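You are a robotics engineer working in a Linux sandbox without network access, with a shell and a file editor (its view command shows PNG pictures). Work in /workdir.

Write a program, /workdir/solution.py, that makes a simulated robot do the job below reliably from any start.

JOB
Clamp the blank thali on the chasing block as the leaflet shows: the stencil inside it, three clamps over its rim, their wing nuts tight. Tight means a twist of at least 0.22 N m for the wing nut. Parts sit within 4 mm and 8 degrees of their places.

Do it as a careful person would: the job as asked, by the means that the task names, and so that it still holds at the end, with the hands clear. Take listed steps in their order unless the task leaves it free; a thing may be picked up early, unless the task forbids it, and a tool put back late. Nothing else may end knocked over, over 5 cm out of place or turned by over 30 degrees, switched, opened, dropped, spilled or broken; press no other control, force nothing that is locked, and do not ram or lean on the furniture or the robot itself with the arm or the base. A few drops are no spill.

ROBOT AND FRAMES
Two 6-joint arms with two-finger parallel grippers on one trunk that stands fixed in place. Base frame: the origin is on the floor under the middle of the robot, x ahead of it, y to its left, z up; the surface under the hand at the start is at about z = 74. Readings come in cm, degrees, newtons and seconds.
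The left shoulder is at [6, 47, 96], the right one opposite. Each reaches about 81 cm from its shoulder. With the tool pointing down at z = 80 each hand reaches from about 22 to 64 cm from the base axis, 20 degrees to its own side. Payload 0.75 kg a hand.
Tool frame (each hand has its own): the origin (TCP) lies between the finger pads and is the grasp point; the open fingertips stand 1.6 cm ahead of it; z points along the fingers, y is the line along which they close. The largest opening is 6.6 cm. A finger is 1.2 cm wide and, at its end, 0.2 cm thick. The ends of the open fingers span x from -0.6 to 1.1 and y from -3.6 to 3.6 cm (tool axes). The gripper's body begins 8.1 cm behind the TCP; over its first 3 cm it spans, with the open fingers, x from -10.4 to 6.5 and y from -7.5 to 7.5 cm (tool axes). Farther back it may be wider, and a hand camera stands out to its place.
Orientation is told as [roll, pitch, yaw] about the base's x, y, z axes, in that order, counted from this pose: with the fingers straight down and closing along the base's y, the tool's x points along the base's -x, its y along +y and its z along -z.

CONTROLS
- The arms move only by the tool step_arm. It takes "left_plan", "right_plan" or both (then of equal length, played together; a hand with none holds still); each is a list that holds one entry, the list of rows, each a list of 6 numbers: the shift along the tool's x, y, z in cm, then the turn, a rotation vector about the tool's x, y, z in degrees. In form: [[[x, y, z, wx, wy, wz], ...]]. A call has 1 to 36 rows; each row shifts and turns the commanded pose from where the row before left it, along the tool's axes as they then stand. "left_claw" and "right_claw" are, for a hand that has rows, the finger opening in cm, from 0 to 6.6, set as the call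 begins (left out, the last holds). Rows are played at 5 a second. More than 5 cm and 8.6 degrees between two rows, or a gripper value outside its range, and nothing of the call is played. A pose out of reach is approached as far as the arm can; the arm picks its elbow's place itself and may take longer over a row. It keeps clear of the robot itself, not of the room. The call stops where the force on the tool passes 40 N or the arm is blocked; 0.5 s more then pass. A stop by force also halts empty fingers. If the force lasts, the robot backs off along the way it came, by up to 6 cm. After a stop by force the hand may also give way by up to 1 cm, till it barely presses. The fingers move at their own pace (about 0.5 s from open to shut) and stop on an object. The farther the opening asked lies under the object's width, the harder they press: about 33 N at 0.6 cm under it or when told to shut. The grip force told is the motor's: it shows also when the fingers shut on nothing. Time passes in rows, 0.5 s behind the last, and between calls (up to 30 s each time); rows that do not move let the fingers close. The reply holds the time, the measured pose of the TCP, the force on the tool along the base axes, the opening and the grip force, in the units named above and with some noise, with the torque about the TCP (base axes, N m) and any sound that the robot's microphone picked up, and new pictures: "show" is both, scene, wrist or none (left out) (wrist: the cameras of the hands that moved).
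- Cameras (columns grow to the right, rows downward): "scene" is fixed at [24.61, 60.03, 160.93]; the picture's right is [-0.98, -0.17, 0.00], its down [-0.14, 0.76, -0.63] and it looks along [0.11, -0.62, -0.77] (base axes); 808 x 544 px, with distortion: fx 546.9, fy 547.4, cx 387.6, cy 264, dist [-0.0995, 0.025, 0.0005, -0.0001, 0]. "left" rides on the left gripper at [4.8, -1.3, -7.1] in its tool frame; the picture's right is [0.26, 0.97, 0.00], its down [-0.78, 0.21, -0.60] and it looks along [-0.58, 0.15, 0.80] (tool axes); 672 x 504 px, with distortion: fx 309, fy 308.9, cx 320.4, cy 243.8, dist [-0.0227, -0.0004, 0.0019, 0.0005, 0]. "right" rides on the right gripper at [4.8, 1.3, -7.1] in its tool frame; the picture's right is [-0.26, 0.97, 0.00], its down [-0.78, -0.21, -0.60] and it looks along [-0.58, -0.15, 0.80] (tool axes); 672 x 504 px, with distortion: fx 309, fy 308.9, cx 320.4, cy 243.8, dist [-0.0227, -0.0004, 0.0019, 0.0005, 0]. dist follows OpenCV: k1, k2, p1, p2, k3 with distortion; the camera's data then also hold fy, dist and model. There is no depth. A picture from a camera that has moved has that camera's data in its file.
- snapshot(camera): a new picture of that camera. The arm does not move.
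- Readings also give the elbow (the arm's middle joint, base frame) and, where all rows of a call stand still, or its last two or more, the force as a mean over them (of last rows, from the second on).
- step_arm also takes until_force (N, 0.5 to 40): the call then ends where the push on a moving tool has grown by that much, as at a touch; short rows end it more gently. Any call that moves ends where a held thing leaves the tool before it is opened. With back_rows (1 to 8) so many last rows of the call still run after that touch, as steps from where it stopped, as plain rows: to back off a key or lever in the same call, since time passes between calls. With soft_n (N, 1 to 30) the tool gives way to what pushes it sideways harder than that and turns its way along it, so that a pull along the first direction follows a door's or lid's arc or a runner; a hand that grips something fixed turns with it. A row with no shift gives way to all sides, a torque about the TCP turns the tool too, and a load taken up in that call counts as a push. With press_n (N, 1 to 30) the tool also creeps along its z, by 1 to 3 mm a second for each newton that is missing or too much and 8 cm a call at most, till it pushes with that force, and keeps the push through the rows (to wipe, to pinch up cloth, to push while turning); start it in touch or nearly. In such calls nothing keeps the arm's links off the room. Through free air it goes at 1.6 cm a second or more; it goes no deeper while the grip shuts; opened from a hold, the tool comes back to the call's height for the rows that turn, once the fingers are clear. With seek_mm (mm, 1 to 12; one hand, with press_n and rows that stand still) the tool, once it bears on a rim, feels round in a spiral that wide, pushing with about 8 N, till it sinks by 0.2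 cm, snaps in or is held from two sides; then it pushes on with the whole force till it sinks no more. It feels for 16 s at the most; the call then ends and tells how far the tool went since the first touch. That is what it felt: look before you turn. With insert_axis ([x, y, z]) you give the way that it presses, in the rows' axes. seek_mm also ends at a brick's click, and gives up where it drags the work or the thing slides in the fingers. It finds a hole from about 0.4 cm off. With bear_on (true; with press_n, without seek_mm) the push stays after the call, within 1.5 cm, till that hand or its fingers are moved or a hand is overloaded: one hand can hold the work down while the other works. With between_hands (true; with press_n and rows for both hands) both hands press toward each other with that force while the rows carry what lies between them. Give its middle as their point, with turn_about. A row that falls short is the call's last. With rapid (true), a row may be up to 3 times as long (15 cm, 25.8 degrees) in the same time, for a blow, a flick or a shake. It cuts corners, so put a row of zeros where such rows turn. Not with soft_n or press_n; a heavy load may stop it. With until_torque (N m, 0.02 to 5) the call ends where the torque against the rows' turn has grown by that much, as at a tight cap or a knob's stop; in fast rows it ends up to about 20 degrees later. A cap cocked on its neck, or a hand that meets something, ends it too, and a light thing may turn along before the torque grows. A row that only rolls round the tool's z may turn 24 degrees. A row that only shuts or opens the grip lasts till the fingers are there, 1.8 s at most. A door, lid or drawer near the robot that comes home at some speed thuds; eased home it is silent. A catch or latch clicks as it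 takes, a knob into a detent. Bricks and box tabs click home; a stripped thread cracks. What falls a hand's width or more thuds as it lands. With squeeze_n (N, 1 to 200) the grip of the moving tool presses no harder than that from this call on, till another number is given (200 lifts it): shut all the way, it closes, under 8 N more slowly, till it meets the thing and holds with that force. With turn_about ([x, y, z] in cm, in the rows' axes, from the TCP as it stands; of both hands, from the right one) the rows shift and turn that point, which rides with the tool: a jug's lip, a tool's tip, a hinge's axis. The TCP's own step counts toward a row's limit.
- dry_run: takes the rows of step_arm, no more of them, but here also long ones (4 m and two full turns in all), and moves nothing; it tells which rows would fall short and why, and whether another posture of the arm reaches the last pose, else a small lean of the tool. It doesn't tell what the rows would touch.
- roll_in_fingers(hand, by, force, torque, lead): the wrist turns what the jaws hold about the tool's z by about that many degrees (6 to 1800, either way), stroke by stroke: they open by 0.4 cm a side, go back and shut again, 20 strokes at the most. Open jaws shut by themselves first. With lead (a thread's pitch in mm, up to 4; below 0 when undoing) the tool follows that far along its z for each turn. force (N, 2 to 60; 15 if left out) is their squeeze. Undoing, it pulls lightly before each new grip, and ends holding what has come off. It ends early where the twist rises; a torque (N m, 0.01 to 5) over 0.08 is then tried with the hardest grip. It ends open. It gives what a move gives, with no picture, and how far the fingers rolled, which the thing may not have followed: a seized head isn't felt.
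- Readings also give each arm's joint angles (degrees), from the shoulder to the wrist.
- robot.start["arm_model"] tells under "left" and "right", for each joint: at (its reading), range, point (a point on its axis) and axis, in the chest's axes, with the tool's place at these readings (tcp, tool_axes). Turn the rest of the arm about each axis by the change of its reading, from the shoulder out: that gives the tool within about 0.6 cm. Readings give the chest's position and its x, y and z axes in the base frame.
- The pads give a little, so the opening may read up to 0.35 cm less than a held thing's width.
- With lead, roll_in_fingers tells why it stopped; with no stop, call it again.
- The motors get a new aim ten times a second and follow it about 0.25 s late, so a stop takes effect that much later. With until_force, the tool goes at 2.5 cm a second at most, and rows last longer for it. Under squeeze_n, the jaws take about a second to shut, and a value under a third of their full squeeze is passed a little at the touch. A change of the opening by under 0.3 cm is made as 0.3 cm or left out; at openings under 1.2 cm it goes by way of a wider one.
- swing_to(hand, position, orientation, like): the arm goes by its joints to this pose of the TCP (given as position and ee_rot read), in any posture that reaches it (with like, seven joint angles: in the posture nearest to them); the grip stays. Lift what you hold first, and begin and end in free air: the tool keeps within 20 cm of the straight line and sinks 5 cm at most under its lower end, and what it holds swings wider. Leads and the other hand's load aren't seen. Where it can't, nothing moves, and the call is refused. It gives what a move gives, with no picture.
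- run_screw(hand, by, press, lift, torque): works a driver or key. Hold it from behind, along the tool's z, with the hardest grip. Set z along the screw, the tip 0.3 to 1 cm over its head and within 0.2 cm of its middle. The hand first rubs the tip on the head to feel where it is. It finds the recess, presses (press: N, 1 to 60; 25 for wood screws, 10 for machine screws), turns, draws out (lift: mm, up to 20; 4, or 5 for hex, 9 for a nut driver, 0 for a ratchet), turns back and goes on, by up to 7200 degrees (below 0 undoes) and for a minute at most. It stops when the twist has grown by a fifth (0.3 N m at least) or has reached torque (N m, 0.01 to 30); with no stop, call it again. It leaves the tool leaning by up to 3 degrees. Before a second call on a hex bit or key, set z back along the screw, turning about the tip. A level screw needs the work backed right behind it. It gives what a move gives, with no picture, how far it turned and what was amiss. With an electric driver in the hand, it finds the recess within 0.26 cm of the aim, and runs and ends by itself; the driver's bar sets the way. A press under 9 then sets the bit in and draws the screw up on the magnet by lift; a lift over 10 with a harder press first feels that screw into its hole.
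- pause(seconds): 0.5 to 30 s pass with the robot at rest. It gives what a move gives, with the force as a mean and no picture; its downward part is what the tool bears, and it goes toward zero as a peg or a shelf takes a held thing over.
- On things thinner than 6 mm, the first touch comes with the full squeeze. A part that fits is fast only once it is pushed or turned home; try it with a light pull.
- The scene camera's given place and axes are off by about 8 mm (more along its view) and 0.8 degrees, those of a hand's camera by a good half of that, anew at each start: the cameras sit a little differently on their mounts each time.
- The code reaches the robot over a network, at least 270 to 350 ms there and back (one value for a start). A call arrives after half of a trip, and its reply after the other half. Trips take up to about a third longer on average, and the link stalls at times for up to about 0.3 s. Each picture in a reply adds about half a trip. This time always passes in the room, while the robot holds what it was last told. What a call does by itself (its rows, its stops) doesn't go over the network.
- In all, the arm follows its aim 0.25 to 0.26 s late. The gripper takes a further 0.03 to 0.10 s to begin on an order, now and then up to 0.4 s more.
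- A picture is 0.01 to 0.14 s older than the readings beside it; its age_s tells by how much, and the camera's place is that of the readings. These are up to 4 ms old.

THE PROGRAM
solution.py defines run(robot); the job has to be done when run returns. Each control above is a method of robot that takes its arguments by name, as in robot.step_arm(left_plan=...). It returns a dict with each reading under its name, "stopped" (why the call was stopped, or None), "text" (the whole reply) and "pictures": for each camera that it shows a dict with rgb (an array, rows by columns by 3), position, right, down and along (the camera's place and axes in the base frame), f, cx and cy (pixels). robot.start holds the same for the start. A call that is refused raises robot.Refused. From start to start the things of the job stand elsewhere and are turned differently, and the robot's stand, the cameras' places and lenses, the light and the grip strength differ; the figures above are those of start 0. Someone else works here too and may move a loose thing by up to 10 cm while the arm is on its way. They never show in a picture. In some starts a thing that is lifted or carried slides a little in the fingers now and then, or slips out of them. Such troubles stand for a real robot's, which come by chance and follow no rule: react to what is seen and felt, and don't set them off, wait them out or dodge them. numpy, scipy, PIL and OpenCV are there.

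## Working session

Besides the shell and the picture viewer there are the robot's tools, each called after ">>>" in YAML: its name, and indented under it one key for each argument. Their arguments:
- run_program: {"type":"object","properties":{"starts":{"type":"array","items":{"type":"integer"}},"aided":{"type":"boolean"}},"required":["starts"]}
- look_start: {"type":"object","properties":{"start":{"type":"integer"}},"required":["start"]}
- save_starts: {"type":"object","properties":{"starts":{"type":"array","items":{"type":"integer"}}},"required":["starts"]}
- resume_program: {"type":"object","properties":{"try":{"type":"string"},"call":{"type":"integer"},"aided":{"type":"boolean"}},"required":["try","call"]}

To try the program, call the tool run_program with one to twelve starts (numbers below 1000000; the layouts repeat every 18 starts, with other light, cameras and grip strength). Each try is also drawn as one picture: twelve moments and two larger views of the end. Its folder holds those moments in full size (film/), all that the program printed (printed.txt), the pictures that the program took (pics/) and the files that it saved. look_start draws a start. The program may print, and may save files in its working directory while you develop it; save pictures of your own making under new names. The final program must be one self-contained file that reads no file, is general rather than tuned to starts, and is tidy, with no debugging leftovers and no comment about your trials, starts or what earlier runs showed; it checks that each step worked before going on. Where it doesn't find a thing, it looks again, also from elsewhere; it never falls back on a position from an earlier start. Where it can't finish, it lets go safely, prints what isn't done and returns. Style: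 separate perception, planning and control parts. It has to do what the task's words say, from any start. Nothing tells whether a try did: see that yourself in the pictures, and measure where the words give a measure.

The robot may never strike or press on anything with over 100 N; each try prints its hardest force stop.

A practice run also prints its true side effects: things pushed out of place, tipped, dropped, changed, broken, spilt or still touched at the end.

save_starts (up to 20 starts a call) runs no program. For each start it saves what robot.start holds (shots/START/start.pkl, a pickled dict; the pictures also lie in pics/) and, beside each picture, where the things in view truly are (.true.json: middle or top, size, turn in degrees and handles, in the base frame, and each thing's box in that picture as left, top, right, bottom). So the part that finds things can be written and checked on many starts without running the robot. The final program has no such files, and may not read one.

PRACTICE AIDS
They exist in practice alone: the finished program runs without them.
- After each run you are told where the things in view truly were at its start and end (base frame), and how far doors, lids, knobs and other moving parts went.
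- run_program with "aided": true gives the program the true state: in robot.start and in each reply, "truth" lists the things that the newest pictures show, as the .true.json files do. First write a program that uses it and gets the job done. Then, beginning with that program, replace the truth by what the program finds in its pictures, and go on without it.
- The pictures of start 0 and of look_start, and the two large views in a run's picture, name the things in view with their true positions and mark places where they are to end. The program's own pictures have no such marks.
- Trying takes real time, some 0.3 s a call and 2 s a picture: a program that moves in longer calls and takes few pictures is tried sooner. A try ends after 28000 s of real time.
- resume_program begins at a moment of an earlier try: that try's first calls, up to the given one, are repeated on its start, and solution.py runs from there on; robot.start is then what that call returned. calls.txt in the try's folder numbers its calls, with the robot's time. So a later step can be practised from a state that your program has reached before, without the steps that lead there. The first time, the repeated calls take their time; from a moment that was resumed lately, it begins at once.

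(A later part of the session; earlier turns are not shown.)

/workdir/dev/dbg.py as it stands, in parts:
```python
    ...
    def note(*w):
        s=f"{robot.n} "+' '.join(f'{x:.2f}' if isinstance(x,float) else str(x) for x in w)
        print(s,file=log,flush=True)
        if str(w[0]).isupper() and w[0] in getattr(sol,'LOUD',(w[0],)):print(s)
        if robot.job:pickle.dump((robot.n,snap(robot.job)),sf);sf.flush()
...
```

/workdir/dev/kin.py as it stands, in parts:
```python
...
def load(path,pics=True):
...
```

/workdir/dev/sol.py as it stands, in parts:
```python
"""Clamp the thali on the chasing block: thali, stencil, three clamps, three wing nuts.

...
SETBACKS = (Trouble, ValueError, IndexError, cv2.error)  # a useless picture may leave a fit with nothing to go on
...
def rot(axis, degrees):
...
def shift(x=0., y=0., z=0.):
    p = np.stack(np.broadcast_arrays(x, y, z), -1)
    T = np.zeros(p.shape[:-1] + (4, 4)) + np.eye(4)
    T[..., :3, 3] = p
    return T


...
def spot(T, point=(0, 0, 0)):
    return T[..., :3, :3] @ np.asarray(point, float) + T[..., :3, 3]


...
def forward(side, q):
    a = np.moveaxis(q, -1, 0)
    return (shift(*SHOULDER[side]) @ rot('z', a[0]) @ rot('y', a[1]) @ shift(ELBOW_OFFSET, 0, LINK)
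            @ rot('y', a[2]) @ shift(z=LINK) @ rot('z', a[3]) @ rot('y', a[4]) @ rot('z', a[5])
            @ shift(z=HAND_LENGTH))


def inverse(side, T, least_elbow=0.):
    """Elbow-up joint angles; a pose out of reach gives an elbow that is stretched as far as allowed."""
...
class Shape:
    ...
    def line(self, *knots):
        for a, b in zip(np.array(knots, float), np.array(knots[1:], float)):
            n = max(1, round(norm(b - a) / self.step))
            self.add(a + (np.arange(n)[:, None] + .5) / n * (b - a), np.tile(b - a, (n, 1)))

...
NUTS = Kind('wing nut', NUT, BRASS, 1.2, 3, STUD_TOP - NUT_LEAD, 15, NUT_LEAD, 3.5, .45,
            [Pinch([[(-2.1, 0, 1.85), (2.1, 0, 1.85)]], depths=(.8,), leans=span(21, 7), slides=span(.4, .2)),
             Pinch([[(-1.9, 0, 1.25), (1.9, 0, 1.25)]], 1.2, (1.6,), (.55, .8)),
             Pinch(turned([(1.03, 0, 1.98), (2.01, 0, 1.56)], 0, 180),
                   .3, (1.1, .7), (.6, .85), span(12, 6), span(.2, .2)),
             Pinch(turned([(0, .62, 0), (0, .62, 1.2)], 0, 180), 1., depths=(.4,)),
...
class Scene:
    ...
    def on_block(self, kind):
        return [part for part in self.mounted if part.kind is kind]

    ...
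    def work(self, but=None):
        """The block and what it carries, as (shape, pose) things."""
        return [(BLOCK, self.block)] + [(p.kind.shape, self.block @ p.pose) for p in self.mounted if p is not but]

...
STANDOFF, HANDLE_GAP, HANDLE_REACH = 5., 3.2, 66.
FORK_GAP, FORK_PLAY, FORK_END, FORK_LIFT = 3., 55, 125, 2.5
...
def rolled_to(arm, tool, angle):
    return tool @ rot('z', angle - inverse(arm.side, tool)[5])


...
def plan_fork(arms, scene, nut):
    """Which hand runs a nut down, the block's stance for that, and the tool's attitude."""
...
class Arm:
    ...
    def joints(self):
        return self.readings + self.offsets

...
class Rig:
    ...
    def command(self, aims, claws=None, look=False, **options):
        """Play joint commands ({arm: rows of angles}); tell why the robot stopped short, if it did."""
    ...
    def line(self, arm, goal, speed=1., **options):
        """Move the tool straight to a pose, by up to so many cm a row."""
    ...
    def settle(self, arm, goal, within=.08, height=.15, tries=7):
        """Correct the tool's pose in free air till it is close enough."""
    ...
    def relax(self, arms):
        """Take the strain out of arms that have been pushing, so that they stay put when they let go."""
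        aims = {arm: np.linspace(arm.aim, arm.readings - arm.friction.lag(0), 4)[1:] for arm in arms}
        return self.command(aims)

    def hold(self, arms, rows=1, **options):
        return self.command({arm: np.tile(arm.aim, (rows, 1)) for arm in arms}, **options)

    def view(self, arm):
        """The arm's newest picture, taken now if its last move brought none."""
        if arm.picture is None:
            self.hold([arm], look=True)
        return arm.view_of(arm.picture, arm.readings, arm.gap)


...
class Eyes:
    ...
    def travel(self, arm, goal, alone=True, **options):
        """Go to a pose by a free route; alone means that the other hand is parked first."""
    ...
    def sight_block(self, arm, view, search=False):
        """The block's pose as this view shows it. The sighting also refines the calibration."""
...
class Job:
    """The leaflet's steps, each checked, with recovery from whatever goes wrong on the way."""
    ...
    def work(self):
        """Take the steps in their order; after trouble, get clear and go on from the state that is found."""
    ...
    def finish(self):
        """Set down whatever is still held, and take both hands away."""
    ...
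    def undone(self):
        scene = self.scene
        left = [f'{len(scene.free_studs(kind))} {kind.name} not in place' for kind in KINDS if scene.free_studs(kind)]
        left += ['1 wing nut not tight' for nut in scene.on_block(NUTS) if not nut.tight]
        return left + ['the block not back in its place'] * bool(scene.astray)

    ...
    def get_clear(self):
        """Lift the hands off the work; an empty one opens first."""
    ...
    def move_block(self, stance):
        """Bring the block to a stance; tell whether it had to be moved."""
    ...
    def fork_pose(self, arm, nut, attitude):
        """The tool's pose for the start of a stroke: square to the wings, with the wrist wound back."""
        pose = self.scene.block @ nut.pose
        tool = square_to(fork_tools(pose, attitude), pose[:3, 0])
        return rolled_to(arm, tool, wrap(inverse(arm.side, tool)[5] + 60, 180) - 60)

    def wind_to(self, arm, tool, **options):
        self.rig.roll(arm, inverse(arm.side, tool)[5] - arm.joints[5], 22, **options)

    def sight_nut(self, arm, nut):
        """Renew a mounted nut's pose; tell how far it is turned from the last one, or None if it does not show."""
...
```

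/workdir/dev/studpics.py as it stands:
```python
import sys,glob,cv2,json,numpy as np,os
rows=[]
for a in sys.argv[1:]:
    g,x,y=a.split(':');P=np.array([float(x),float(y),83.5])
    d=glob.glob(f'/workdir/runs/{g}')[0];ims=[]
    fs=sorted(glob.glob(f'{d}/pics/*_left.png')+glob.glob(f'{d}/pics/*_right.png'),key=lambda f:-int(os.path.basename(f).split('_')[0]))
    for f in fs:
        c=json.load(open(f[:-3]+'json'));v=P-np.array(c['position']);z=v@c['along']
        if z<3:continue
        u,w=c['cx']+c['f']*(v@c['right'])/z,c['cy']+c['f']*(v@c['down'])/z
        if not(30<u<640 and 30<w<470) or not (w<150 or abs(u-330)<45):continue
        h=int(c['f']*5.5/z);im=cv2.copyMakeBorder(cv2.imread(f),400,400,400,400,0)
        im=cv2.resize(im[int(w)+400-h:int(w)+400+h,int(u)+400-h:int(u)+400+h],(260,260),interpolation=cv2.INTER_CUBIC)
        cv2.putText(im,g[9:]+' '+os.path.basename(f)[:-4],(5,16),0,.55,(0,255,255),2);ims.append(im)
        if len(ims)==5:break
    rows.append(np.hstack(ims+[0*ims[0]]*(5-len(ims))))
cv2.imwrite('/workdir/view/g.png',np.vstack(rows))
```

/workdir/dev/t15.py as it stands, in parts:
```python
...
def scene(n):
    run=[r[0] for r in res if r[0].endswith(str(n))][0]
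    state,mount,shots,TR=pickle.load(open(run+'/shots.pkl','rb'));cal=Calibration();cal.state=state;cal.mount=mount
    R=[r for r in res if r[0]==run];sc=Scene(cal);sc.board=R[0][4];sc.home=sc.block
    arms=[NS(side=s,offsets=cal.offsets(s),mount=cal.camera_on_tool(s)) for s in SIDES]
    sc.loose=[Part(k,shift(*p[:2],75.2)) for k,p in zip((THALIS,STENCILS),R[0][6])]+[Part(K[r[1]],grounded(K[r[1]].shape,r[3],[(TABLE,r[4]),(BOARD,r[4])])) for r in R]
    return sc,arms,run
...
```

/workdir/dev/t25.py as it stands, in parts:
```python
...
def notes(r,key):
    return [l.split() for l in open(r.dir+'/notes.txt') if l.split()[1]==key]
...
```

```bash
cd /workdir && cat dev/dbg.py; cat build.py; python3 - <<'E'
import json,glob
f=sorted(glob.glob('/workdir/shots/*/pics/*.true.json'))[0]
t=json.load(open(f)); print(json.dumps(t)[:700])
E
```

```text
import sol,kin,pickle,time,traceback
from sol import *
np.set_printoptions(precision=2,suppress=True,linewidth=170)
def snap(job):
    s=job.scene;c=s.calibration;P=lambda L:[(KINDS.index(p.kind),p.pose.copy(),p.stud,p.tight) for p in L]
    return dict(state=c.state.copy(),doubt=c.doubt.copy(),mount=dict(c.mount),cast={a.side:a.cast for a in job.arms},board=s.board,home=s.home,loose=P(s.loose),mounted=P(s.mounted),
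        held={a.side:(KINDS.index(a.load.kind),a.load.pose.copy(),a.load.width,a.load.opening,a.load.shown,a.load.origin) for a in job.arms if getattr(a,'load',None)})
def setup(robot,quiet=()):
    robot=kin.Rec(robot);log=open('notes.txt','w');sf=open('snap.pkl','wb');robot.job=None
    def note(*w):
        s=f"{robot.n} "+' '.join(f'{x:.2f}' if isinstance(x,float) else str(x) for x in w)
        print(s,file=log,flush=True)
        if str(w[0]).isupper() and w[0] in getattr(sol,'LOUD',(w[0],)):print(s)
        if robot.job:pickle.dump((robot.n,snap(robot.job)),sf);sf.flush()
    sol.note=note
    return robot,note
def tr(robot,name):
    return [(np.round(t['centre'],2).tolist(),t.get('yaw'),t.get('tilt')) for t in robot.last.get('truth',[]) if t['name']==name]
def guarded(f):
    def run(robot):
        robot,note=setup(robot)
        try:f(robot,note)
        except Exception as e:note('CRASH',repr(e)[:300],[(x.name,x.lineno) for x in traceback.extract_tb(e.__traceback__)][1:])
    return run
import sys,glob,re
# build.py [devscript]  -> solution.py (final if no devscript is given); always refreshes dev/sol.py and dev/final.py
src='\n\n\n'.join(open(f).read().strip('\n') for f in sorted(glob.glob('/workdir/src/*.py')))+'\n'
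open('/workdir/dev/sol.py','w').write(src)
final=re.sub(r'(?m)^ +note\(.*\n','',src.replace('def note(*words):\n    pass\n\n\n',''))
assert 'note(' not in final;compile(final,'final','exec')
open('/workdir/dev/final.py','w').write(final)
if len(sys.argv)>1:
    open('/workdir/solution.py','w').write("import sys;sys.path.insert(0,'/workdir/dev')\n"+open(sys.argv[1]).read())
else: open('/workdir/solution.py','w').write(final)
{"time_s": 0.0, "things": [{"name": "chasing block", "centre": [40.7, -2.1, 79.9], "size": [27.0, 27.0, 9.4], "yaw": -92.0, "tilt": 0, "foot_top_z": [75.2, 84.6], "box": [107, 35, 343, 267]}, {"name": "blank brass thali", "centre": [47.6, 25.2, 76.2], "size": [17.0, 17.0, 2.0], "yaw": -2.0, "tilt": 0, "foot_top_z": [75.2, 77.2], "box": [354, 198, 465, 292]}, {"name": "leaf stencil", "centre": [49.0, -35.6, 76.9], "size": [15.9, 15.9, 3.4], "yaw": 60.0, "tilt": 0, "foot_top_z": [75.2, 78.6], "box": [-37, 98, 37, 181]}, {"name": "step clamp", "centre": [36.0, -20.3, 75.8], "size": [5.3, 2.0, 3.2], "yaw": 1.0, "tilt": 28, "foot_top_z": [73.1, 78.5], "box": [54, 49, 92, 113]}, {"name": "step cla
```

```bash
cd /workdir && cat > dev/x5.py <<'E'
from dbg import *
sol.LOUD=('CRASH','END','RETWIST')
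def true_turn(robot,place):
    T=robot.last.get('truth',[])
    nuts=[t for t in T if t['name']=='wing nut' and norm(np.array(t['centre'][:2])-place[:2])<3]
    block=[t for t in T if t['name']=='chasing block']
    return (nuts[0]['yaw'] if nuts else None),(block[0]['yaw'] if block else None)
def retwist(job,robot,note,nut):
    self=job
    for _ in range(3):
        arm,stance,attitude=plan_fork(self.arms,self.scene,nut)
        if not self.move_block(stance):break
    self.eyes.travel(arm,shift(z=STANDOFF)@self.fork_pose(arm,nut,attitude),claws={arm:FORK_GAP},look=True)
    self.eyes.sight_block(arm,self.rig.view(arm))
    tool=self.fork_pose(arm,nut,attitude)
    self.rig.settle(arm,rolled_to(arm,shift(z=FORK_LIFT)@tool,arm.joints[5]),.5,.4,3)
    self.wind_to(arm,tool,look=True)
    self.sight_nut(arm,nut)
    place=spot(self.scene.block@nut.pose);before=true_turn(robot,place)
    tool=self.fork_pose(arm,nut,attitude)
    if abs(inverse(arm.side,tool)[5]-arm.joints[5])>5:self.wind_to(arm,tool)
    self.rig.settle(arm,shift(z=FORK_LIFT-.4)@tool,.3,.7,3)
    self.rig.line(arm,tool,.7,free=False)
    self.rig.line(arm,shift(z=-.55)@tool@rot('z',20),free=False)
    self.rig.hold([arm],3,claws={arm:0});self.rig.relax([arm])
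    axis,start,turned=shift(*place),forward(arm.side,arm.aim+arm.offsets),0;L=[]
    while 1.2<arm.gap<2.6 and arm.twisting<.55 and turned<40:
        turned+=2
        tool=axis@rot('z',-turned)@inv(axis)@start
        if self.rig.command({arm:inverse(arm.side,np.array([tool,tool]))-arm.offsets},look=True):break
        L.append((round(float(arm.twisting),2),true_turn(robot,place)[0]))
    self.rig.relax([arm]);self.rig.hold([arm],2,claws={arm:FORK_GAP})
    self.rig.line(arm,shift(z=STANDOFF)@arm.tool,look=True)
    note('RETWIST',nut.stud,'before',before,'after',true_turn(robot,place),'gap',arm.gap,' '.join(f'{a}:{b}' for a,b in L))
@guarded
def run(robot,note):
    job=robot.job=Job(robot);job.work()
    note('END',job.undone(),round(time.process_time()))
    for nut in job.scene.on_block(NUTS):
        try:retwist(job,robot,note,nut)
        except SETBACKS as e:note('RETWIST','failed',repr(e));job.get_clear()
    job.finish()
E
python3 build.py dev/x5.py
```

```text
(no output)
```

>>> run_program:
  starts: [230,231,234,235]
  aided: true

```text
start 230: the program ran to its end; ended at 1657 s after 737 calls; force stops 0; side effects: none; picture: runs/039_start230/film.png
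truly, at the start (base frame, cm): chasing block middle [42.3, -6.6, 79.9], turned -90.0 degrees; blank brass thali middle [45.3, 28.5, 76.2], turned -101.0 degrees; leaf stencil middle [47.5, -31.6, 76.9], turned -90.0 degrees; step clamp middle [24.9, -33.0, 75.0], turned -109.0 degrees; step clamp middle [32.1, -28.2, 76.8], turned 0.0 degrees; step clamp middle [36.4, -37.7, 75.8], turned -90.0 degrees; wing nut middle [24.8, 18.7, 75.2], turned 54.0 degrees; wing nut middle [29.3, 30.6, 75.0], turned -32.0 degrees; wing nut middle [25.2, 10.4, 74.8], turned 85.0 degrees; chasing set board middle [41.8, -6.6, 76.2], turned -90.0 degrees; chasing block leaflet middle [70.5, -2.1, 87.3], turned -90.0 degrees
truly, at the end (base frame, cm): chasing block middle [42.5, -6.7, 79.9], turned -92.0 degrees; blank brass thali middle [42.6, -6.7, 81.0], turned -163.0 degrees; leaf stencil middle [42.6, -6.8, 82.0], turned -62.0 degrees; step clamp middle [52.8, -7.1, 81.3], turned 2.0 degrees; step clamp middle [37.6, 2.4, 81.3], turned 120.0 degrees; step clamp middle [37.1, -15.5, 81.3], turned -119.0 degrees; wing nut middle [52.8, -7.0, 84.1], turned 6.0 degrees; wing nut middle [37.1, -15.5, 84.1], turned -29.0 degrees; wing nut middle [37.6, 2.4, 84.1], turned 76.0 degrees; chasing set board middle [41.8, -6.6, 76.2], turned -90.0 degrees
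661 END [] 79
688 RETWIST 0 before (9.0, -91.0) after (6.0, -92.0) gap 3.01 0.14:9.0 0.15:9.0 0.1:9.0 0.16:9.0 0.22:9.0 0.33:9.0 0.37:9.0 0.4:8.0 0.41:8.0 0.46:8.0 0.4:8.0 0.53:7.0 0.71:6.0
711 RETWIST 2 before (-27.0, -92.0) after (-29.0, -92.0) gap 2.97 0.15:-27.0 0.23:-27.0 0.12:-27.0 0.07:-27.0 0.11:-27.0 0.13:-27.0 0.18:-27.0 0.2:-27.0 0.34:-27.0 0.38:-28.0 0.49:-28.0 0.63:-29.0
733 RETWIST 1 before (80.0, -92.0) after (76.0, -92.0) gap 2.97 0.11:80.0 0.17:80.0 0.19:80.0 0.14:80.0 0.1:80.0 0.07:80.0 0.3:79.0 0.44:79.0 0.54:78.0 0.6:76.0

start 231: the program ran to its end; ended at 1746 s after 738 calls; force stops 0; side effects: none; picture: runs/039_start231/film.png
truly, at the start (base frame, cm): chasing block middle [47.1, -0.4, 79.9], turned -90.0 degrees; blank brass thali middle [53.7, 31.4, 76.2], turned -177.0 degrees; leaf stencil middle [52.4, -25.4, 76.9], turned -90.0 degrees; step clamp middle [29.1, 1.7, 75.0], turned 108.0 degrees; step clamp middle [30.0, -9.9, 74.6], turned 100.0 degrees; step clamp middle [48.1, -37.9, 75.0], turned -151.0 degrees; wing nut middle [30.6, 33.5, 75.0], turned 78.0 degrees; wing nut middle [38.8, 28.9, 75.9], turned 14.0 degrees; wing nut middle [33.8, 17.3, 75.9], turned 127.0 degrees; chasing set board middle [46.6, -0.4, 76.2], turned -90.0 degrees
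truly, at the end (base frame, cm): chasing block middle [47.4, -0.5, 79.9], turned -90.0 degrees; blank brass thali middle [47.5, -0.5, 81.0], turned 139.0 degrees; leaf stencil middle [47.5, -0.6, 82.0], turned -89.0 degrees; step clamp middle [42.2, 8.4, 81.3], turned 123.0 degrees; step clamp middle [42.3, -9.5, 81.3], turned -119.0 degrees; step clamp middle [57.8, -0.4, 81.3], turned -1.0 degrees; wing nut middle [42.3, -9.5, 84.1], turned -29.0 degrees; wing nut middle [42.2, 8.3, 84.1], turned -90.0 degrees; wing nut middle [57.7, -0.4, 84.1], turned -62.0 degrees
689 END [] 100
689 RETWIST failed Trouble('no hand can turn that nut')
714 RETWIST 1 before (-87.0, -89.0) after (-90.0, -89.0) gap 3.02 0.12:-87.0 0.15:-87.0 0.15:-87.0 0.13:-87.0 0.19:-87.0 0.28:-87.0 0.42:-87.0 0.54:-88.0 0.61:-90.0
734 RETWIST 2 before (-28.0, -89.0) after (-29.0, -90.0) gap 3.02 0.15:-28.0 0.09:-28.0 0.14:-28.0 0.09:-28.0 0.14:-28.0 0.23:-28.0 0.41:-28.0 0.6:-29.0

start 234: the program ran to its end; ended at 1814 s after 768 calls; force stops 2, the hardest at 45 N; side effects: none; picture: runs/039_start234/film.png
truly, at the start (base frame, cm): chasing block middle [40.7, -2.0, 79.9], turned -92.0 degrees; blank brass thali middle [47.6, 25.2, 76.2], turned -2.0 degrees; leaf stencil middle [49.0, -35.5, 76.9], turned 60.0 degrees; step clamp middle [36.1, -20.3, 75.8], turned 1.0 degrees; step clamp middle [25.7, -26.1, 75.8], turned 95.0 degrees; step clamp middle [25.6, -36.9, 75.1], turned -55.0 degrees; wing nut middle [24.5, 16.0, 75.0], turned -69.0 degrees; wing nut middle [23.0, 26.3, 74.8], turned -70.0 degrees; wing nut middle [31.1, 18.2, 76.0], turned -132.0 degrees; chasing set board middle [40.2, -2.0, 76.2], turned -92.0 degrees; chasing block leaflet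 middle [72.0, 0.7, 87.3], turned -100.0 degrees
truly, at the end (base frame, cm): chasing block middle [41.3, -2.0, 79.9], turned -91.0 degrees; blank brass thali middle [41.5, -2.1, 81.0], turned -49.0 degrees; leaf stencil middle [41.4, -1.9, 82.0], turned 88.0 degrees; step clamp middle [36.0, -10.8, 81.3], turned -123.0 degrees; step clamp middle [36.4, 7.0, 81.3], turned 119.0 degrees; step clamp middle [51.6, -2.3, 81.3], turned -2.0 degrees; wing nut middle [35.9, -10.8, 84.1], turned 13.0 degrees; wing nut middle [51.6, -2.3, 84.1], turned 180.0 degrees; wing nut middle [36.4, 7.0, 84.1], turned -12.0 degrees
703 END [] 122
720 RETWIST 0 before (179.0, -92.0) after (180.0, -91.0) gap 2.99 0.26:179.0 0.14:179.0 0.13:179.0
743 RETWIST 1 before (-9.0, -91.0) after (-12.0, -91.0) gap 2.99 0.14:-9.0 0.13:-9.0 0.15:-9.0 0.17:-9.0 0.19:-9.0 0.29:-9.0 0.38:-10.0 0.43:-10.0 0.48:-11.0 0.55:-11.0
764 RETWIST 2 before (16.0, -91.0) after (13.0, -91.0) gap 3.01 0.15:16.0 0.12:16.0 0.11:16.0 0.09:16.0 0.18:16.0 0.24:16.0 0.4:16.0 0.51:15.0 0.59:14.0

start 235: the program ran to its end; ended at 1719 s after 712 calls; force stops 0; side effects: none; picture: runs/039_start235/film.png
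truly, at the start (base frame, cm): chasing block middle [41.6, -6.6, 79.9], turned -90.0 degrees; blank brass thali middle [45.3, 24.7, 76.2], turned 105.0 degrees; leaf stencil middle [50.6, -39.8, 76.9], turned 167.0 degrees; step clamp middle [25.3, -38.8, 75.2], turned -59.0 degrees; step clamp middle [37.1, -25.7, 75.8], turned 122.0 degrees; step clamp middle [37.3, -33.2, 75.8], turned -74.0 degrees; wing nut middle [41.2, 11.3, 76.0], turned 1.0 degrees; wing nut middle [26.0, 31.2, 74.8], turned 156.0 degrees; wing nut middle [29.6, 19.9, 76.0], turned -92.0 degrees; chasing set board middle [41.1, -6.6, 76.2], turned -90.0 degrees; chasing block leaflet middle [72.5, 2.4, 87.3], turned -103.0 degrees
truly, at the end (base frame, cm): chasing block middle [42.0, -6.7, 79.9], turned -92.0 degrees; blank brass thali middle [42.1, -6.6, 81.0], turned 54.0 degrees; leaf stencil middle [42.1, -6.7, 82.0], turned -152.0 degrees; step clamp middle [52.3, -7.1, 81.3], turned 2.0 degrees; step clamp middle [37.2, 2.4, 81.3], turned 118.0 degrees; step clamp middle [36.6, -15.5, 81.3], turned -123.0 degrees; wing nut middle [36.5, -15.5, 84.1], turned -69.0 degrees; wing nut middle [52.3, -7.1, 84.1], turned 9.0 degrees; wing nut middle [37.1, 2.3, 84.1], turned -94.0 degrees; chasing set board middle [41.1, -6.6, 76.2], turned -90.0 degrees
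646 END [] 98
668 RETWIST 0 before (11.0, -92.0) after (9.0, -92.0) gap 3.05 0.13:12.0 0.1:12.0 0.05:12.0 0.11:12.0 0.18:12.0 0.26:11.0 0.28:11.0 0.39:11.0 0.43:10.0 0.55:10.0
689 RETWIST 1 before (-92.0, -92.0) after (-94.0, -92.0) gap 3.01 0.19:-92.0 0.18:-92.0 0.12:-92.0 0.11:-92.0 0.23:-92.0 0.3:-92.0 0.38:-92.0 0.46:-93.0 0.57:-94.0
709 RETWIST 2 before (-66.0, -92.0) after (-69.0, -92.0) gap 2.98 0.18:-66.0 0.12:-67.0 0.24:-67.0 0.15:-67.0 0.22:-67.0 0.34:-67.0 0.51:-67.0 0.6:-69.0
```

```bash
cd /workdir && python3 build.py && cmp solution.py dev/final_037.py && echo restored; python3 - <<'E'
import glob
for d in sorted(glob.glob('/workdir/runs/039_*')):
    seq=[];last=0
    for l in open(d+'/notes.txt'):
        w=l.split()
        if len(w)>1 and w[1]=='wring':
            t=int(w[2])
            if t<=last and seq: print(d[-3:],' '.join(seq));seq=[]
            seq.append(f'{t}:{w[5]}'+('' if float(w[4])>1.4 else '(gap %s)'%w[4]));last=t
    if seq:print(d[-3:],' '.join(seq))
E
```

```text
restored
230 4:0.10 8:0.16 12:0.28 14:0.28 16:0.30 18:0.39 20:0.36 22:0.29 24:0.38 26:0.43 28:0.35 30:0.38 32:0.41 34:0.47 36:0.51 38:0.45 40:0.40 42:0.49 44:0.56 46:0.45 48:0.60
230 4:0.15 8:0.10 12:0.20 16:0.20 20:0.34 22:0.34 24:0.37 26:0.33 28:0.41 30:0.43 32:0.48 34:0.48 36:0.52 38:0.53 40:0.56 42:0.57 44:0.57 46:0.58 48:0.60
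230 4:0.11 8:0.08 12:0.25 14:0.33 16:0.49 18:0.52 20:0.50 22:0.62
231 4:0.15 8:0.12 12:0.14 16:0.40 18:0.40 20:0.43 22:0.42 24:0.48 26:0.55 28:0.57 30:0.56 32:0.62
231 4:0.14 8:0.09 12:0.13 16:0.26 18:0.30 20:0.32 22:0.32 24:0.33 26:0.37 28:0.36 30:0.45 32:0.44 34:0.42 36:0.49 38:0.52 40:0.55 42:0.55 44:0.56 46:0.59 48:0.61
231 4:0.16 8:0.08 12:0.28 14:0.42 16:0.56 18:0.55 20:0.58 22:0.51 24:0.58 26:0.55 28:0.71
234 4:0.14 8:0.13 12:0.27 14:0.47 16:0.54 18:0.56 20:0.73
234 4:0.10 8:0.12 12:0.17 16:0.30 18:0.36 20:0.40 22:0.40 24:0.43 26:0.49 28:0.48 30:0.52 32:0.54 34:0.52 36:0.58 38:0.66
234 4:0.16 8:0.07 12:0.30 14:0.36 16:0.40 18:0.42 20:0.41 22:0.50 24:0.52 26:0.50 28:0.53 30:0.62
235 4:0.24 8:0.20 12:0.22 16:0.37 18:0.36 20:0.37 22:0.42 24:0.48 26:0.48 28:0.49 30:0.49 32:0.52 34:0.58 36:0.65
235 4:0.21 8:0.15 12:0.20 16:0.29 18:0.35 20:0.34 22:0.43 24:0.41 26:0.45 28:0.44 30:0.44 32:0.47 34:0.52 36:0.52 38:0.50 40:0.62
235 4:0.25 8:0.12 12:0.21 16:0.24 20:0.51 22:0.42 24:0.58 26:0.64
```

>>> run_program:
  starts: [236,237,238,239,240,241,242,243,244]

```text
start 236: the program ran to its end; ended at 1782 s after 747 calls; force stops 0; side effects: none; picture: runs/040_start236/film.png
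truly, at the start (base frame, cm): chasing block middle [52.1, -5.4, 79.9], turned -90.0 degrees; blank brass thali middle [56.1, 20.1, 76.2], turned -90.0 degrees; leaf stencil middle [57.4, -30.4, 76.9], turned -90.0 degrees; step clamp middle [36.7, -23.6, 75.1], turned -173.0 degrees; step clamp middle [35.8, -40.4, 75.1], turned -116.0 degrees; step clamp middle [45.9, -42.5, 75.2], turned 72.0 degrees; wing nut middle [35.5, 27.9, 75.0], turned 177.0 degrees; wing nut middle [34.7, 19.2, 74.9], turned 10.0 degrees; wing nut middle [40.3, 20.1, 75.9], turned 88.0 degrees; chasing set board middle [51.6, -5.4, 76.2], turned -90.0 degrees
truly, at the end (base frame, cm): chasing block middle [51.4, -4.0, 79.9], turned -90.0 degrees; blank brass thali middle [51.5, -3.9, 81.0], turned -137.0 degrees; leaf stencil middle [51.5, -4.1, 82.0], turned -60.0 degrees; step clamp middle [46.3, -12.9, 81.3], turned -121.0 degrees; step clamp middle [46.2, 4.9, 81.3], turned 121.0 degrees; step clamp middle [61.7, -3.9, 81.3], turned 2.0 degrees; wing nut middle [46.2, 4.9, 84.1], turned 23.0 degrees; wing nut middle [46.3, -12.9, 84.1], turned 142.0 degrees; wing nut middle [61.7, -4.0, 84.1], turned -54.0 degrees
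The thali is clamped, with the stencil inside and all three wing nuts tight.

start 237: the program ran to its end; ended at 1674 s after 712 calls; force stops 0; side effects: none; picture: runs/040_start237/film.png
truly, at the start (base frame, cm): chasing block middle [52.1, -5.4, 79.9], turned -90.0 degrees; blank brass thali middle [56.1, 20.1, 76.2], turned -90.0 degrees; leaf stencil middle [57.4, -30.4, 76.9], turned -90.0 degrees; step clamp middle [48.0, -44.8, 75.0], turned 30.0 degrees; step clamp middle [36.1, -34.0, 75.1], turned 148.0 degrees; step clamp middle [38.7, -23.5, 76.8], turned 145.0 degrees; wing nut middle [35.7, 21.2, 75.0], turned 128.0 degrees; wing nut middle [43.8, 19.6, 75.9], turned 118.0 degrees; wing nut middle [35.3, 29.4, 75.0], turned -173.0 degrees; chasing set board middle [51.6, -5.4, 76.2], turned -90.0 degrees
truly, at the end (base frame, cm): chasing block middle [51.2, -3.9, 79.9], turned -91.0 degrees; blank brass thali middle [51.3, -3.8, 81.0], turned -142.0 degrees; leaf stencil middle [51.1, -3.9, 82.0], turned -62.0 degrees; step clamp middle [61.5, -4.1, 81.3], turned 0.0 degrees; step clamp middle [45.8, -12.7, 81.3], turned -122.0 degrees; step clamp middle [46.2, 5.1, 81.3], turned 117.0 degrees; wing nut middle [45.9, -12.7, 84.1], turned -40.0 degrees; wing nut middle [46.3, 5.1, 84.1], turned 31.0 degrees; wing nut middle [61.5, -4.1, 84.1], turned -160.0 degrees
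The thali is clamped, with the stencil inside and all three wing nuts tight.

start 238: the program ran to its end; ended at 1678 s after 693 calls; force stops 0; side effects: none; picture: runs/040_start238/film.png
truly, at the start (base frame, cm): chasing block middle [52.1, -5.4, 79.9], turned -90.0 degrees; blank brass thali middle [57.1, 30.1, 76.2], turned 15.0 degrees; leaf stencil middle [58.3, -40.7, 76.9], turned 120.0 degrees; step clamp middle [35.9, -24.0, 75.2], turned 22.0 degrees; step clamp middle [36.9, -31.8, 75.8], turned -94.0 degrees; step clamp middle [42.1, -43.2, 75.2], turned 116.0 degrees; wing nut middle [43.5, 14.2, 76.0], turned -88.0 degrees; wing nut middle [35.1, 15.7, 75.0], turned 25.0 degrees; wing nut middle [34.7, -14.6, 74.8], turned -121.0 degrees; chasing set board middle [51.6, -5.4, 76.2], turned -90.0 degrees
truly, at the end (base frame, cm): chasing block middle [51.4, -4.1, 79.9], turned -92.0 degrees; blank brass thali middle [51.5, -4.0, 81.0], turned -37.0 degrees; leaf stencil middle [51.5, -4.0, 82.0], turned 178.0 degrees; step clamp middle [61.7, -4.4, 81.3], turned -1.0 degrees; step clamp middle [46.0, -12.8, 81.3], turned -124.0 degrees; wing nut middle [46.5, 5.0, 84.1], turned 17.0 degrees; wing nut middle [45.9, -12.8, 84.1], turned 21.0 degrees; wing nut middle [61.7, -4.4, 84.1], turned -164.0 degrees
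The thali is clamped, with the stencil inside and all three wing nuts tight.

start 239: the program ran to its end; ended at 1696 s after 722 calls; force stops 0; side effects: none; picture: runs/040_start239/film.png
truly, at the start (base frame, cm): chasing block middle [51.0, -3.7, 79.9], turned -92.0 degrees; blank brass thali middle [59.1, 26.0, 76.2], turned -94.0 degrees; leaf stencil middle [59.6, -36.8, 76.9], turned -95.0 degrees; step clamp middle [44.0, -20.4, 75.8], turned -82.0 degrees; step clamp middle [33.9, -28.8, 75.2], turned -65.0 degrees; step clamp middle [38.2, -40.3, 75.1], turned -164.0 degrees; wing nut middle [43.0, 14.8, 76.0], turned 113.0 degrees; wing nut middle [42.6, 24.1, 76.0], turned -19.0 degrees; wing nut middle [37.2, 14.9, 75.9], turned -94.0 degrees; chasing set board middle [50.5, -3.7, 76.2], turned -92.0 degrees
truly, at the end (base frame, cm): chasing block middle [51.4, -3.8, 79.9], turned -93.0 degrees; blank brass thali middle [51.5, -3.6, 81.0], turned -145.0 degrees; leaf stencil middle [51.5, -3.8, 82.0], turned -33.0 degrees; step clamp middle [61.7, -4.3, 81.3], turned -2.0 degrees; step clamp middle [45.8, -12.4, 81.3], turned -127.0 degrees; step clamp middle [46.7, 5.4, 81.3], turned 118.0 degrees; wing nut middle [45.8, -12.4, 84.1], turned -55.0 degrees; wing nut middle [61.7, -4.4, 84.1], turned 83.0 degrees; wing nut middle [46.8, 5.4, 84.1], turned -71.0 degrees
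The thali is clamped, with the stencil inside and all three wing nuts tight.

start 240: the program ran to its end; ended at 1821 s after 723 calls; force stops 0; side effects: none; picture: runs/040_start240/film.png
truly, at the start (base frame, cm): chasing block middle [47.1, -0.4, 79.9], turned -90.0 degrees; blank brass thali middle [51.5, 27.2, 76.2], turned 2.0 degrees; leaf stencil middle [52.0, -33.7, 76.9], turned 96.0 degrees; step clamp middle [30.3, 4.4, 75.0], turned 121.0 degrees; step clamp middle [32.0, -36.3, 74.8], turned -38.0 degrees; step clamp middle [31.6, -22.2, 75.1], turned -125.0 degrees; wing nut middle [35.9, 37.8, 74.7], turned 171.0 degrees; wing nut middle [29.9, 13.2, 74.9], turned -25.0 degrees; wing nut middle [29.9, -8.0, 74.9], turned 111.0 degrees; chasing set board middle [46.6, -0.4, 76.2], turned -90.0 degrees
truly, at the end (base frame, cm): chasing block middle [47.5, -0.4, 79.9], turned -90.0 degrees; blank brass thali middle [47.6, -0.3, 81.0], turned -93.0 degrees; leaf stencil middle [47.5, -0.3, 82.0], turned -180.0 degrees; step clamp middle [57.8, -0.4, 81.3], turned 2.0 degrees; step clamp middle [42.3, 8.5, 81.3], turned 122.0 degrees; step clamp middle [42.4, -9.4, 81.3], turned -121.0 degrees; wing nut middle [57.8, -0.4, 84.1], turned 12.0 degrees; wing nut middle [42.3, 8.5, 84.1], turned 64.0 degrees; wing nut middle [42.3, -9.4, 84.1], turned 129.0 degrees
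The thali is clamped, with the stencil inside and all three wing nuts tight.

start 241: the program ran to its end; ended at 1737 s after 715 calls; force stops 1, the hardest at 40 N; side effects: none; picture: runs/040_start241/film.png
truly, at the start (base frame, cm): chasing block middle [39.4, -11.6, 79.9], turned -9.0 degrees; blank brass thali middle [46.1, 15.1, 76.2], turned -90.0 degrees; leaf stencil middle [50.1, -42.2, 76.9], turned 91.0 degrees; step clamp middle [24.8, -45.7, 74.6], turned -84.0 degrees; step clamp middle [24.8, -35.3, 75.0], turned 118.0 degrees; step clamp middle [37.0, -42.6, 75.8], turned -54.0 degrees; wing nut middle [33.3, 19.5, 76.0], turned 75.0 degrees; wing nut middle [25.6, 16.3, 75.0], turned 8.0 degrees; wing nut middle [30.8, 27.1, 74.8], turned 138.0 degrees; chasing set board middle [41.6, -10.4, 76.2], turned -90.0 degrees; chasing block leaflet middle [72.3, -7.9, 87.3], turned -89.0 degrees
truly, at the end (base frame, cm): chasing block middle [40.3, -11.9, 79.9], turned -12.0 degrees; blank brass thali middle [40.2, -11.9, 81.0], turned -149.0 degrees; leaf stencil middle [40.2, -11.9, 82.0], turned 137.0 degrees; step clamp middle [30.4, -15.1, 81.3], turned -163.0 degrees; step clamp middle [42.5, -1.9, 81.3], turned 78.0 degrees; step clamp middle [47.9, -18.9, 81.3], turned -41.0 degrees; wing nut middle [42.5, -1.9, 84.1], turned 30.0 degrees; wing nut middle [30.4, -15.0, 84.1], turned -122.0 degrees; wing nut middle [47.9, -18.9, 84.1], turned -65.0 degrees; chasing set board middle [41.6, -10.4, 76.2], turned -90.0 degrees
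The thali is clamped, with the stencil inside and all three wing nuts tight.

start 242: the program ran to its end; ended at 1738 s after 694 calls; force stops 0; side effects: none; picture: runs/040_start242/film.png
truly, at the start (base frame, cm): chasing block middle [51.4, -6.2, 79.9], turned -91.0 degrees; blank brass thali middle [55.6, 19.3, 76.2], turned -91.0 degrees; leaf stencil middle [56.4, -38.8, 76.9], turned 170.0 degrees; step clamp middle [49.4, -24.7, 75.8], turned -52.0 degrees; step clamp middle [35.1, -34.3, 75.2], turned -4.0 degrees; step clamp middle [32.6, -19.8, 75.0], turned 84.0 degrees; wing nut middle [34.7, 18.6, 75.0], turned -119.0 degrees; wing nut middle [33.7, 5.8, 74.8], turned 14.0 degrees; wing nut middle [41.3, 20.1, 75.9], turned 29.0 degrees; chasing set board middle [50.9, -6.2, 76.2], turned -91.0 degrees
truly, at the end (base frame, cm): chasing block middle [50.9, -4.7, 79.9], turned -91.0 degrees; blank brass thali middle [50.9, -4.7, 81.0], turned -155.0 degrees; leaf stencil middle [51.0, -4.6, 82.0], turned 179.0 degrees; step clamp middle [45.6, -13.6, 81.3], turned -121.0 degrees; step clamp middle [45.8, 4.2, 81.3], turned 117.0 degrees; step clamp middle [61.2, -5.0, 81.3], turned -2.0 degrees; wing nut middle [45.9, 4.3, 84.1], turned -52.0 degrees; wing nut middle [45.6, -13.6, 84.1], turned 14.0 degrees; wing nut middle [61.2, -4.9, 84.1], turned -41.0 degrees
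The thali is clamped, with the stencil inside and all three wing nuts tight.

start 243: the program ran to its end; ended at 1651 s after 686 calls; force stops 0; side effects: none; picture: runs/040_start243/film.png
truly, at the start (base frame, cm): chasing block middle [37.1, -5.4, 79.9], turned -90.0 degrees; blank brass thali middle [41.1, 20.1, 76.2], turned -90.0 degrees; leaf stencil middle [42.4, -30.4, 76.9], turned -90.0 degrees; step clamp middle [20.2, -23.0, 74.6], turned 91.0 degrees; step clamp middle [23.5, -30.9, 76.8], turned -136.0 degrees; step clamp middle [30.5, -34.3, 76.8], turned 54.0 degrees; wing nut middle [24.3, 29.6, 76.0], turned -46.0 degrees; wing nut middle [28.5, 23.9, 75.9], turned -22.0 degrees; wing nut middle [23.3, 18.7, 75.9], turned -156.0 degrees; chasing set board middle [36.6, -5.4, 76.2], turned -90.0 degrees; chasing block leaflet middle [64.7, -7.4, 87.3], turned -88.0 degrees
truly, at the end (base frame, cm): chasing block middle [37.1, -5.1, 79.9], turned -91.0 degrees; blank brass thali middle [37.1, -5.0, 81.0], turned -121.0 degrees; leaf stencil middle [37.2, -5.1, 82.0], turned -62.0 degrees; step clamp middle [47.4, -5.4, 81.3], turned -1.0 degrees; step clamp middle [31.7, -14.0, 81.3], turned -122.0 degrees; step clamp middle [32.1, 3.9, 81.3], turned 116.0 degrees; wing nut middle [32.1, 3.9, 84.1], turned 70.0 degrees; wing nut middle [47.4, -5.4, 84.1], turned -131.0 degrees; wing nut middle [31.7, -13.9, 84.1], turned -5.0 degrees; chasing set board middle [36.6, -5.4, 76.2], turned -90.0 degrees
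The thali is clamped, with the stencil inside and all three wing nuts tight.

start 244: the program ran to its end; ended at 1720 s after 720 calls; force stops 0; side effects: none; picture: runs/040_start244/film.png
truly, at the start (base frame, cm): chasing block middle [42.1, -10.4, 79.9], turned -90.0 degrees; blank brass thali middle [50.4, 24.1, 76.2], turned -57.0 degrees; leaf stencil middle [51.6, -43.1, 76.9], turned 90.0 degrees; step clamp middle [23.4, -29.7, 75.0], turned 81.0 degrees; step clamp middle [30.8, -47.9, 75.0], turned -33.0 degrees; step clamp middle [27.8, -38.5, 75.8], turned -83.0 degrees; wing nut middle [24.4, 19.4, 74.7], turned -90.0 degrees; wing nut middle [34.9, 26.6, 75.0], turned 11.0 degrees; wing nut middle [33.7, 14.8, 76.0], turned -11.0 degrees; chasing set board middle [41.6, -10.4, 76.2], turned -90.0 degrees
truly, at the end (base frame, cm): chasing block middle [42.3, -10.5, 79.9], turned -108.0 degrees; blank brass thali middle [42.3, -10.4, 81.0], turned -126.0 degrees; leaf stencil middle [42.4, -10.4, 82.0], turned 101.0 degrees; step clamp middle [52.2, -13.8, 81.3], turned -22.0 degrees; step clamp middle [40.3, -0.4, 81.3], turned 105.0 degrees; step clamp middle [34.6, -17.3, 81.3], turned -139.0 degrees; wing nut middle [40.3, -0.4, 84.1], turned 146.0 degrees; wing nut middle [34.6, -17.3, 84.1], turned -151.0 degrees; wing nut middle [52.1, -13.8, 84.1], turned -150.0 degrees; chasing set board middle [41.6, -10.4, 76.2], turned -90.0 degrees
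The thali is clamped, with the stencil inside and all three wing nuts tight.
```

```bash
cd /workdir && python3 dev/studpics.py 040_start238:46.5:5.0
```

```text
(no output)
```

View /workdir/view/g.png

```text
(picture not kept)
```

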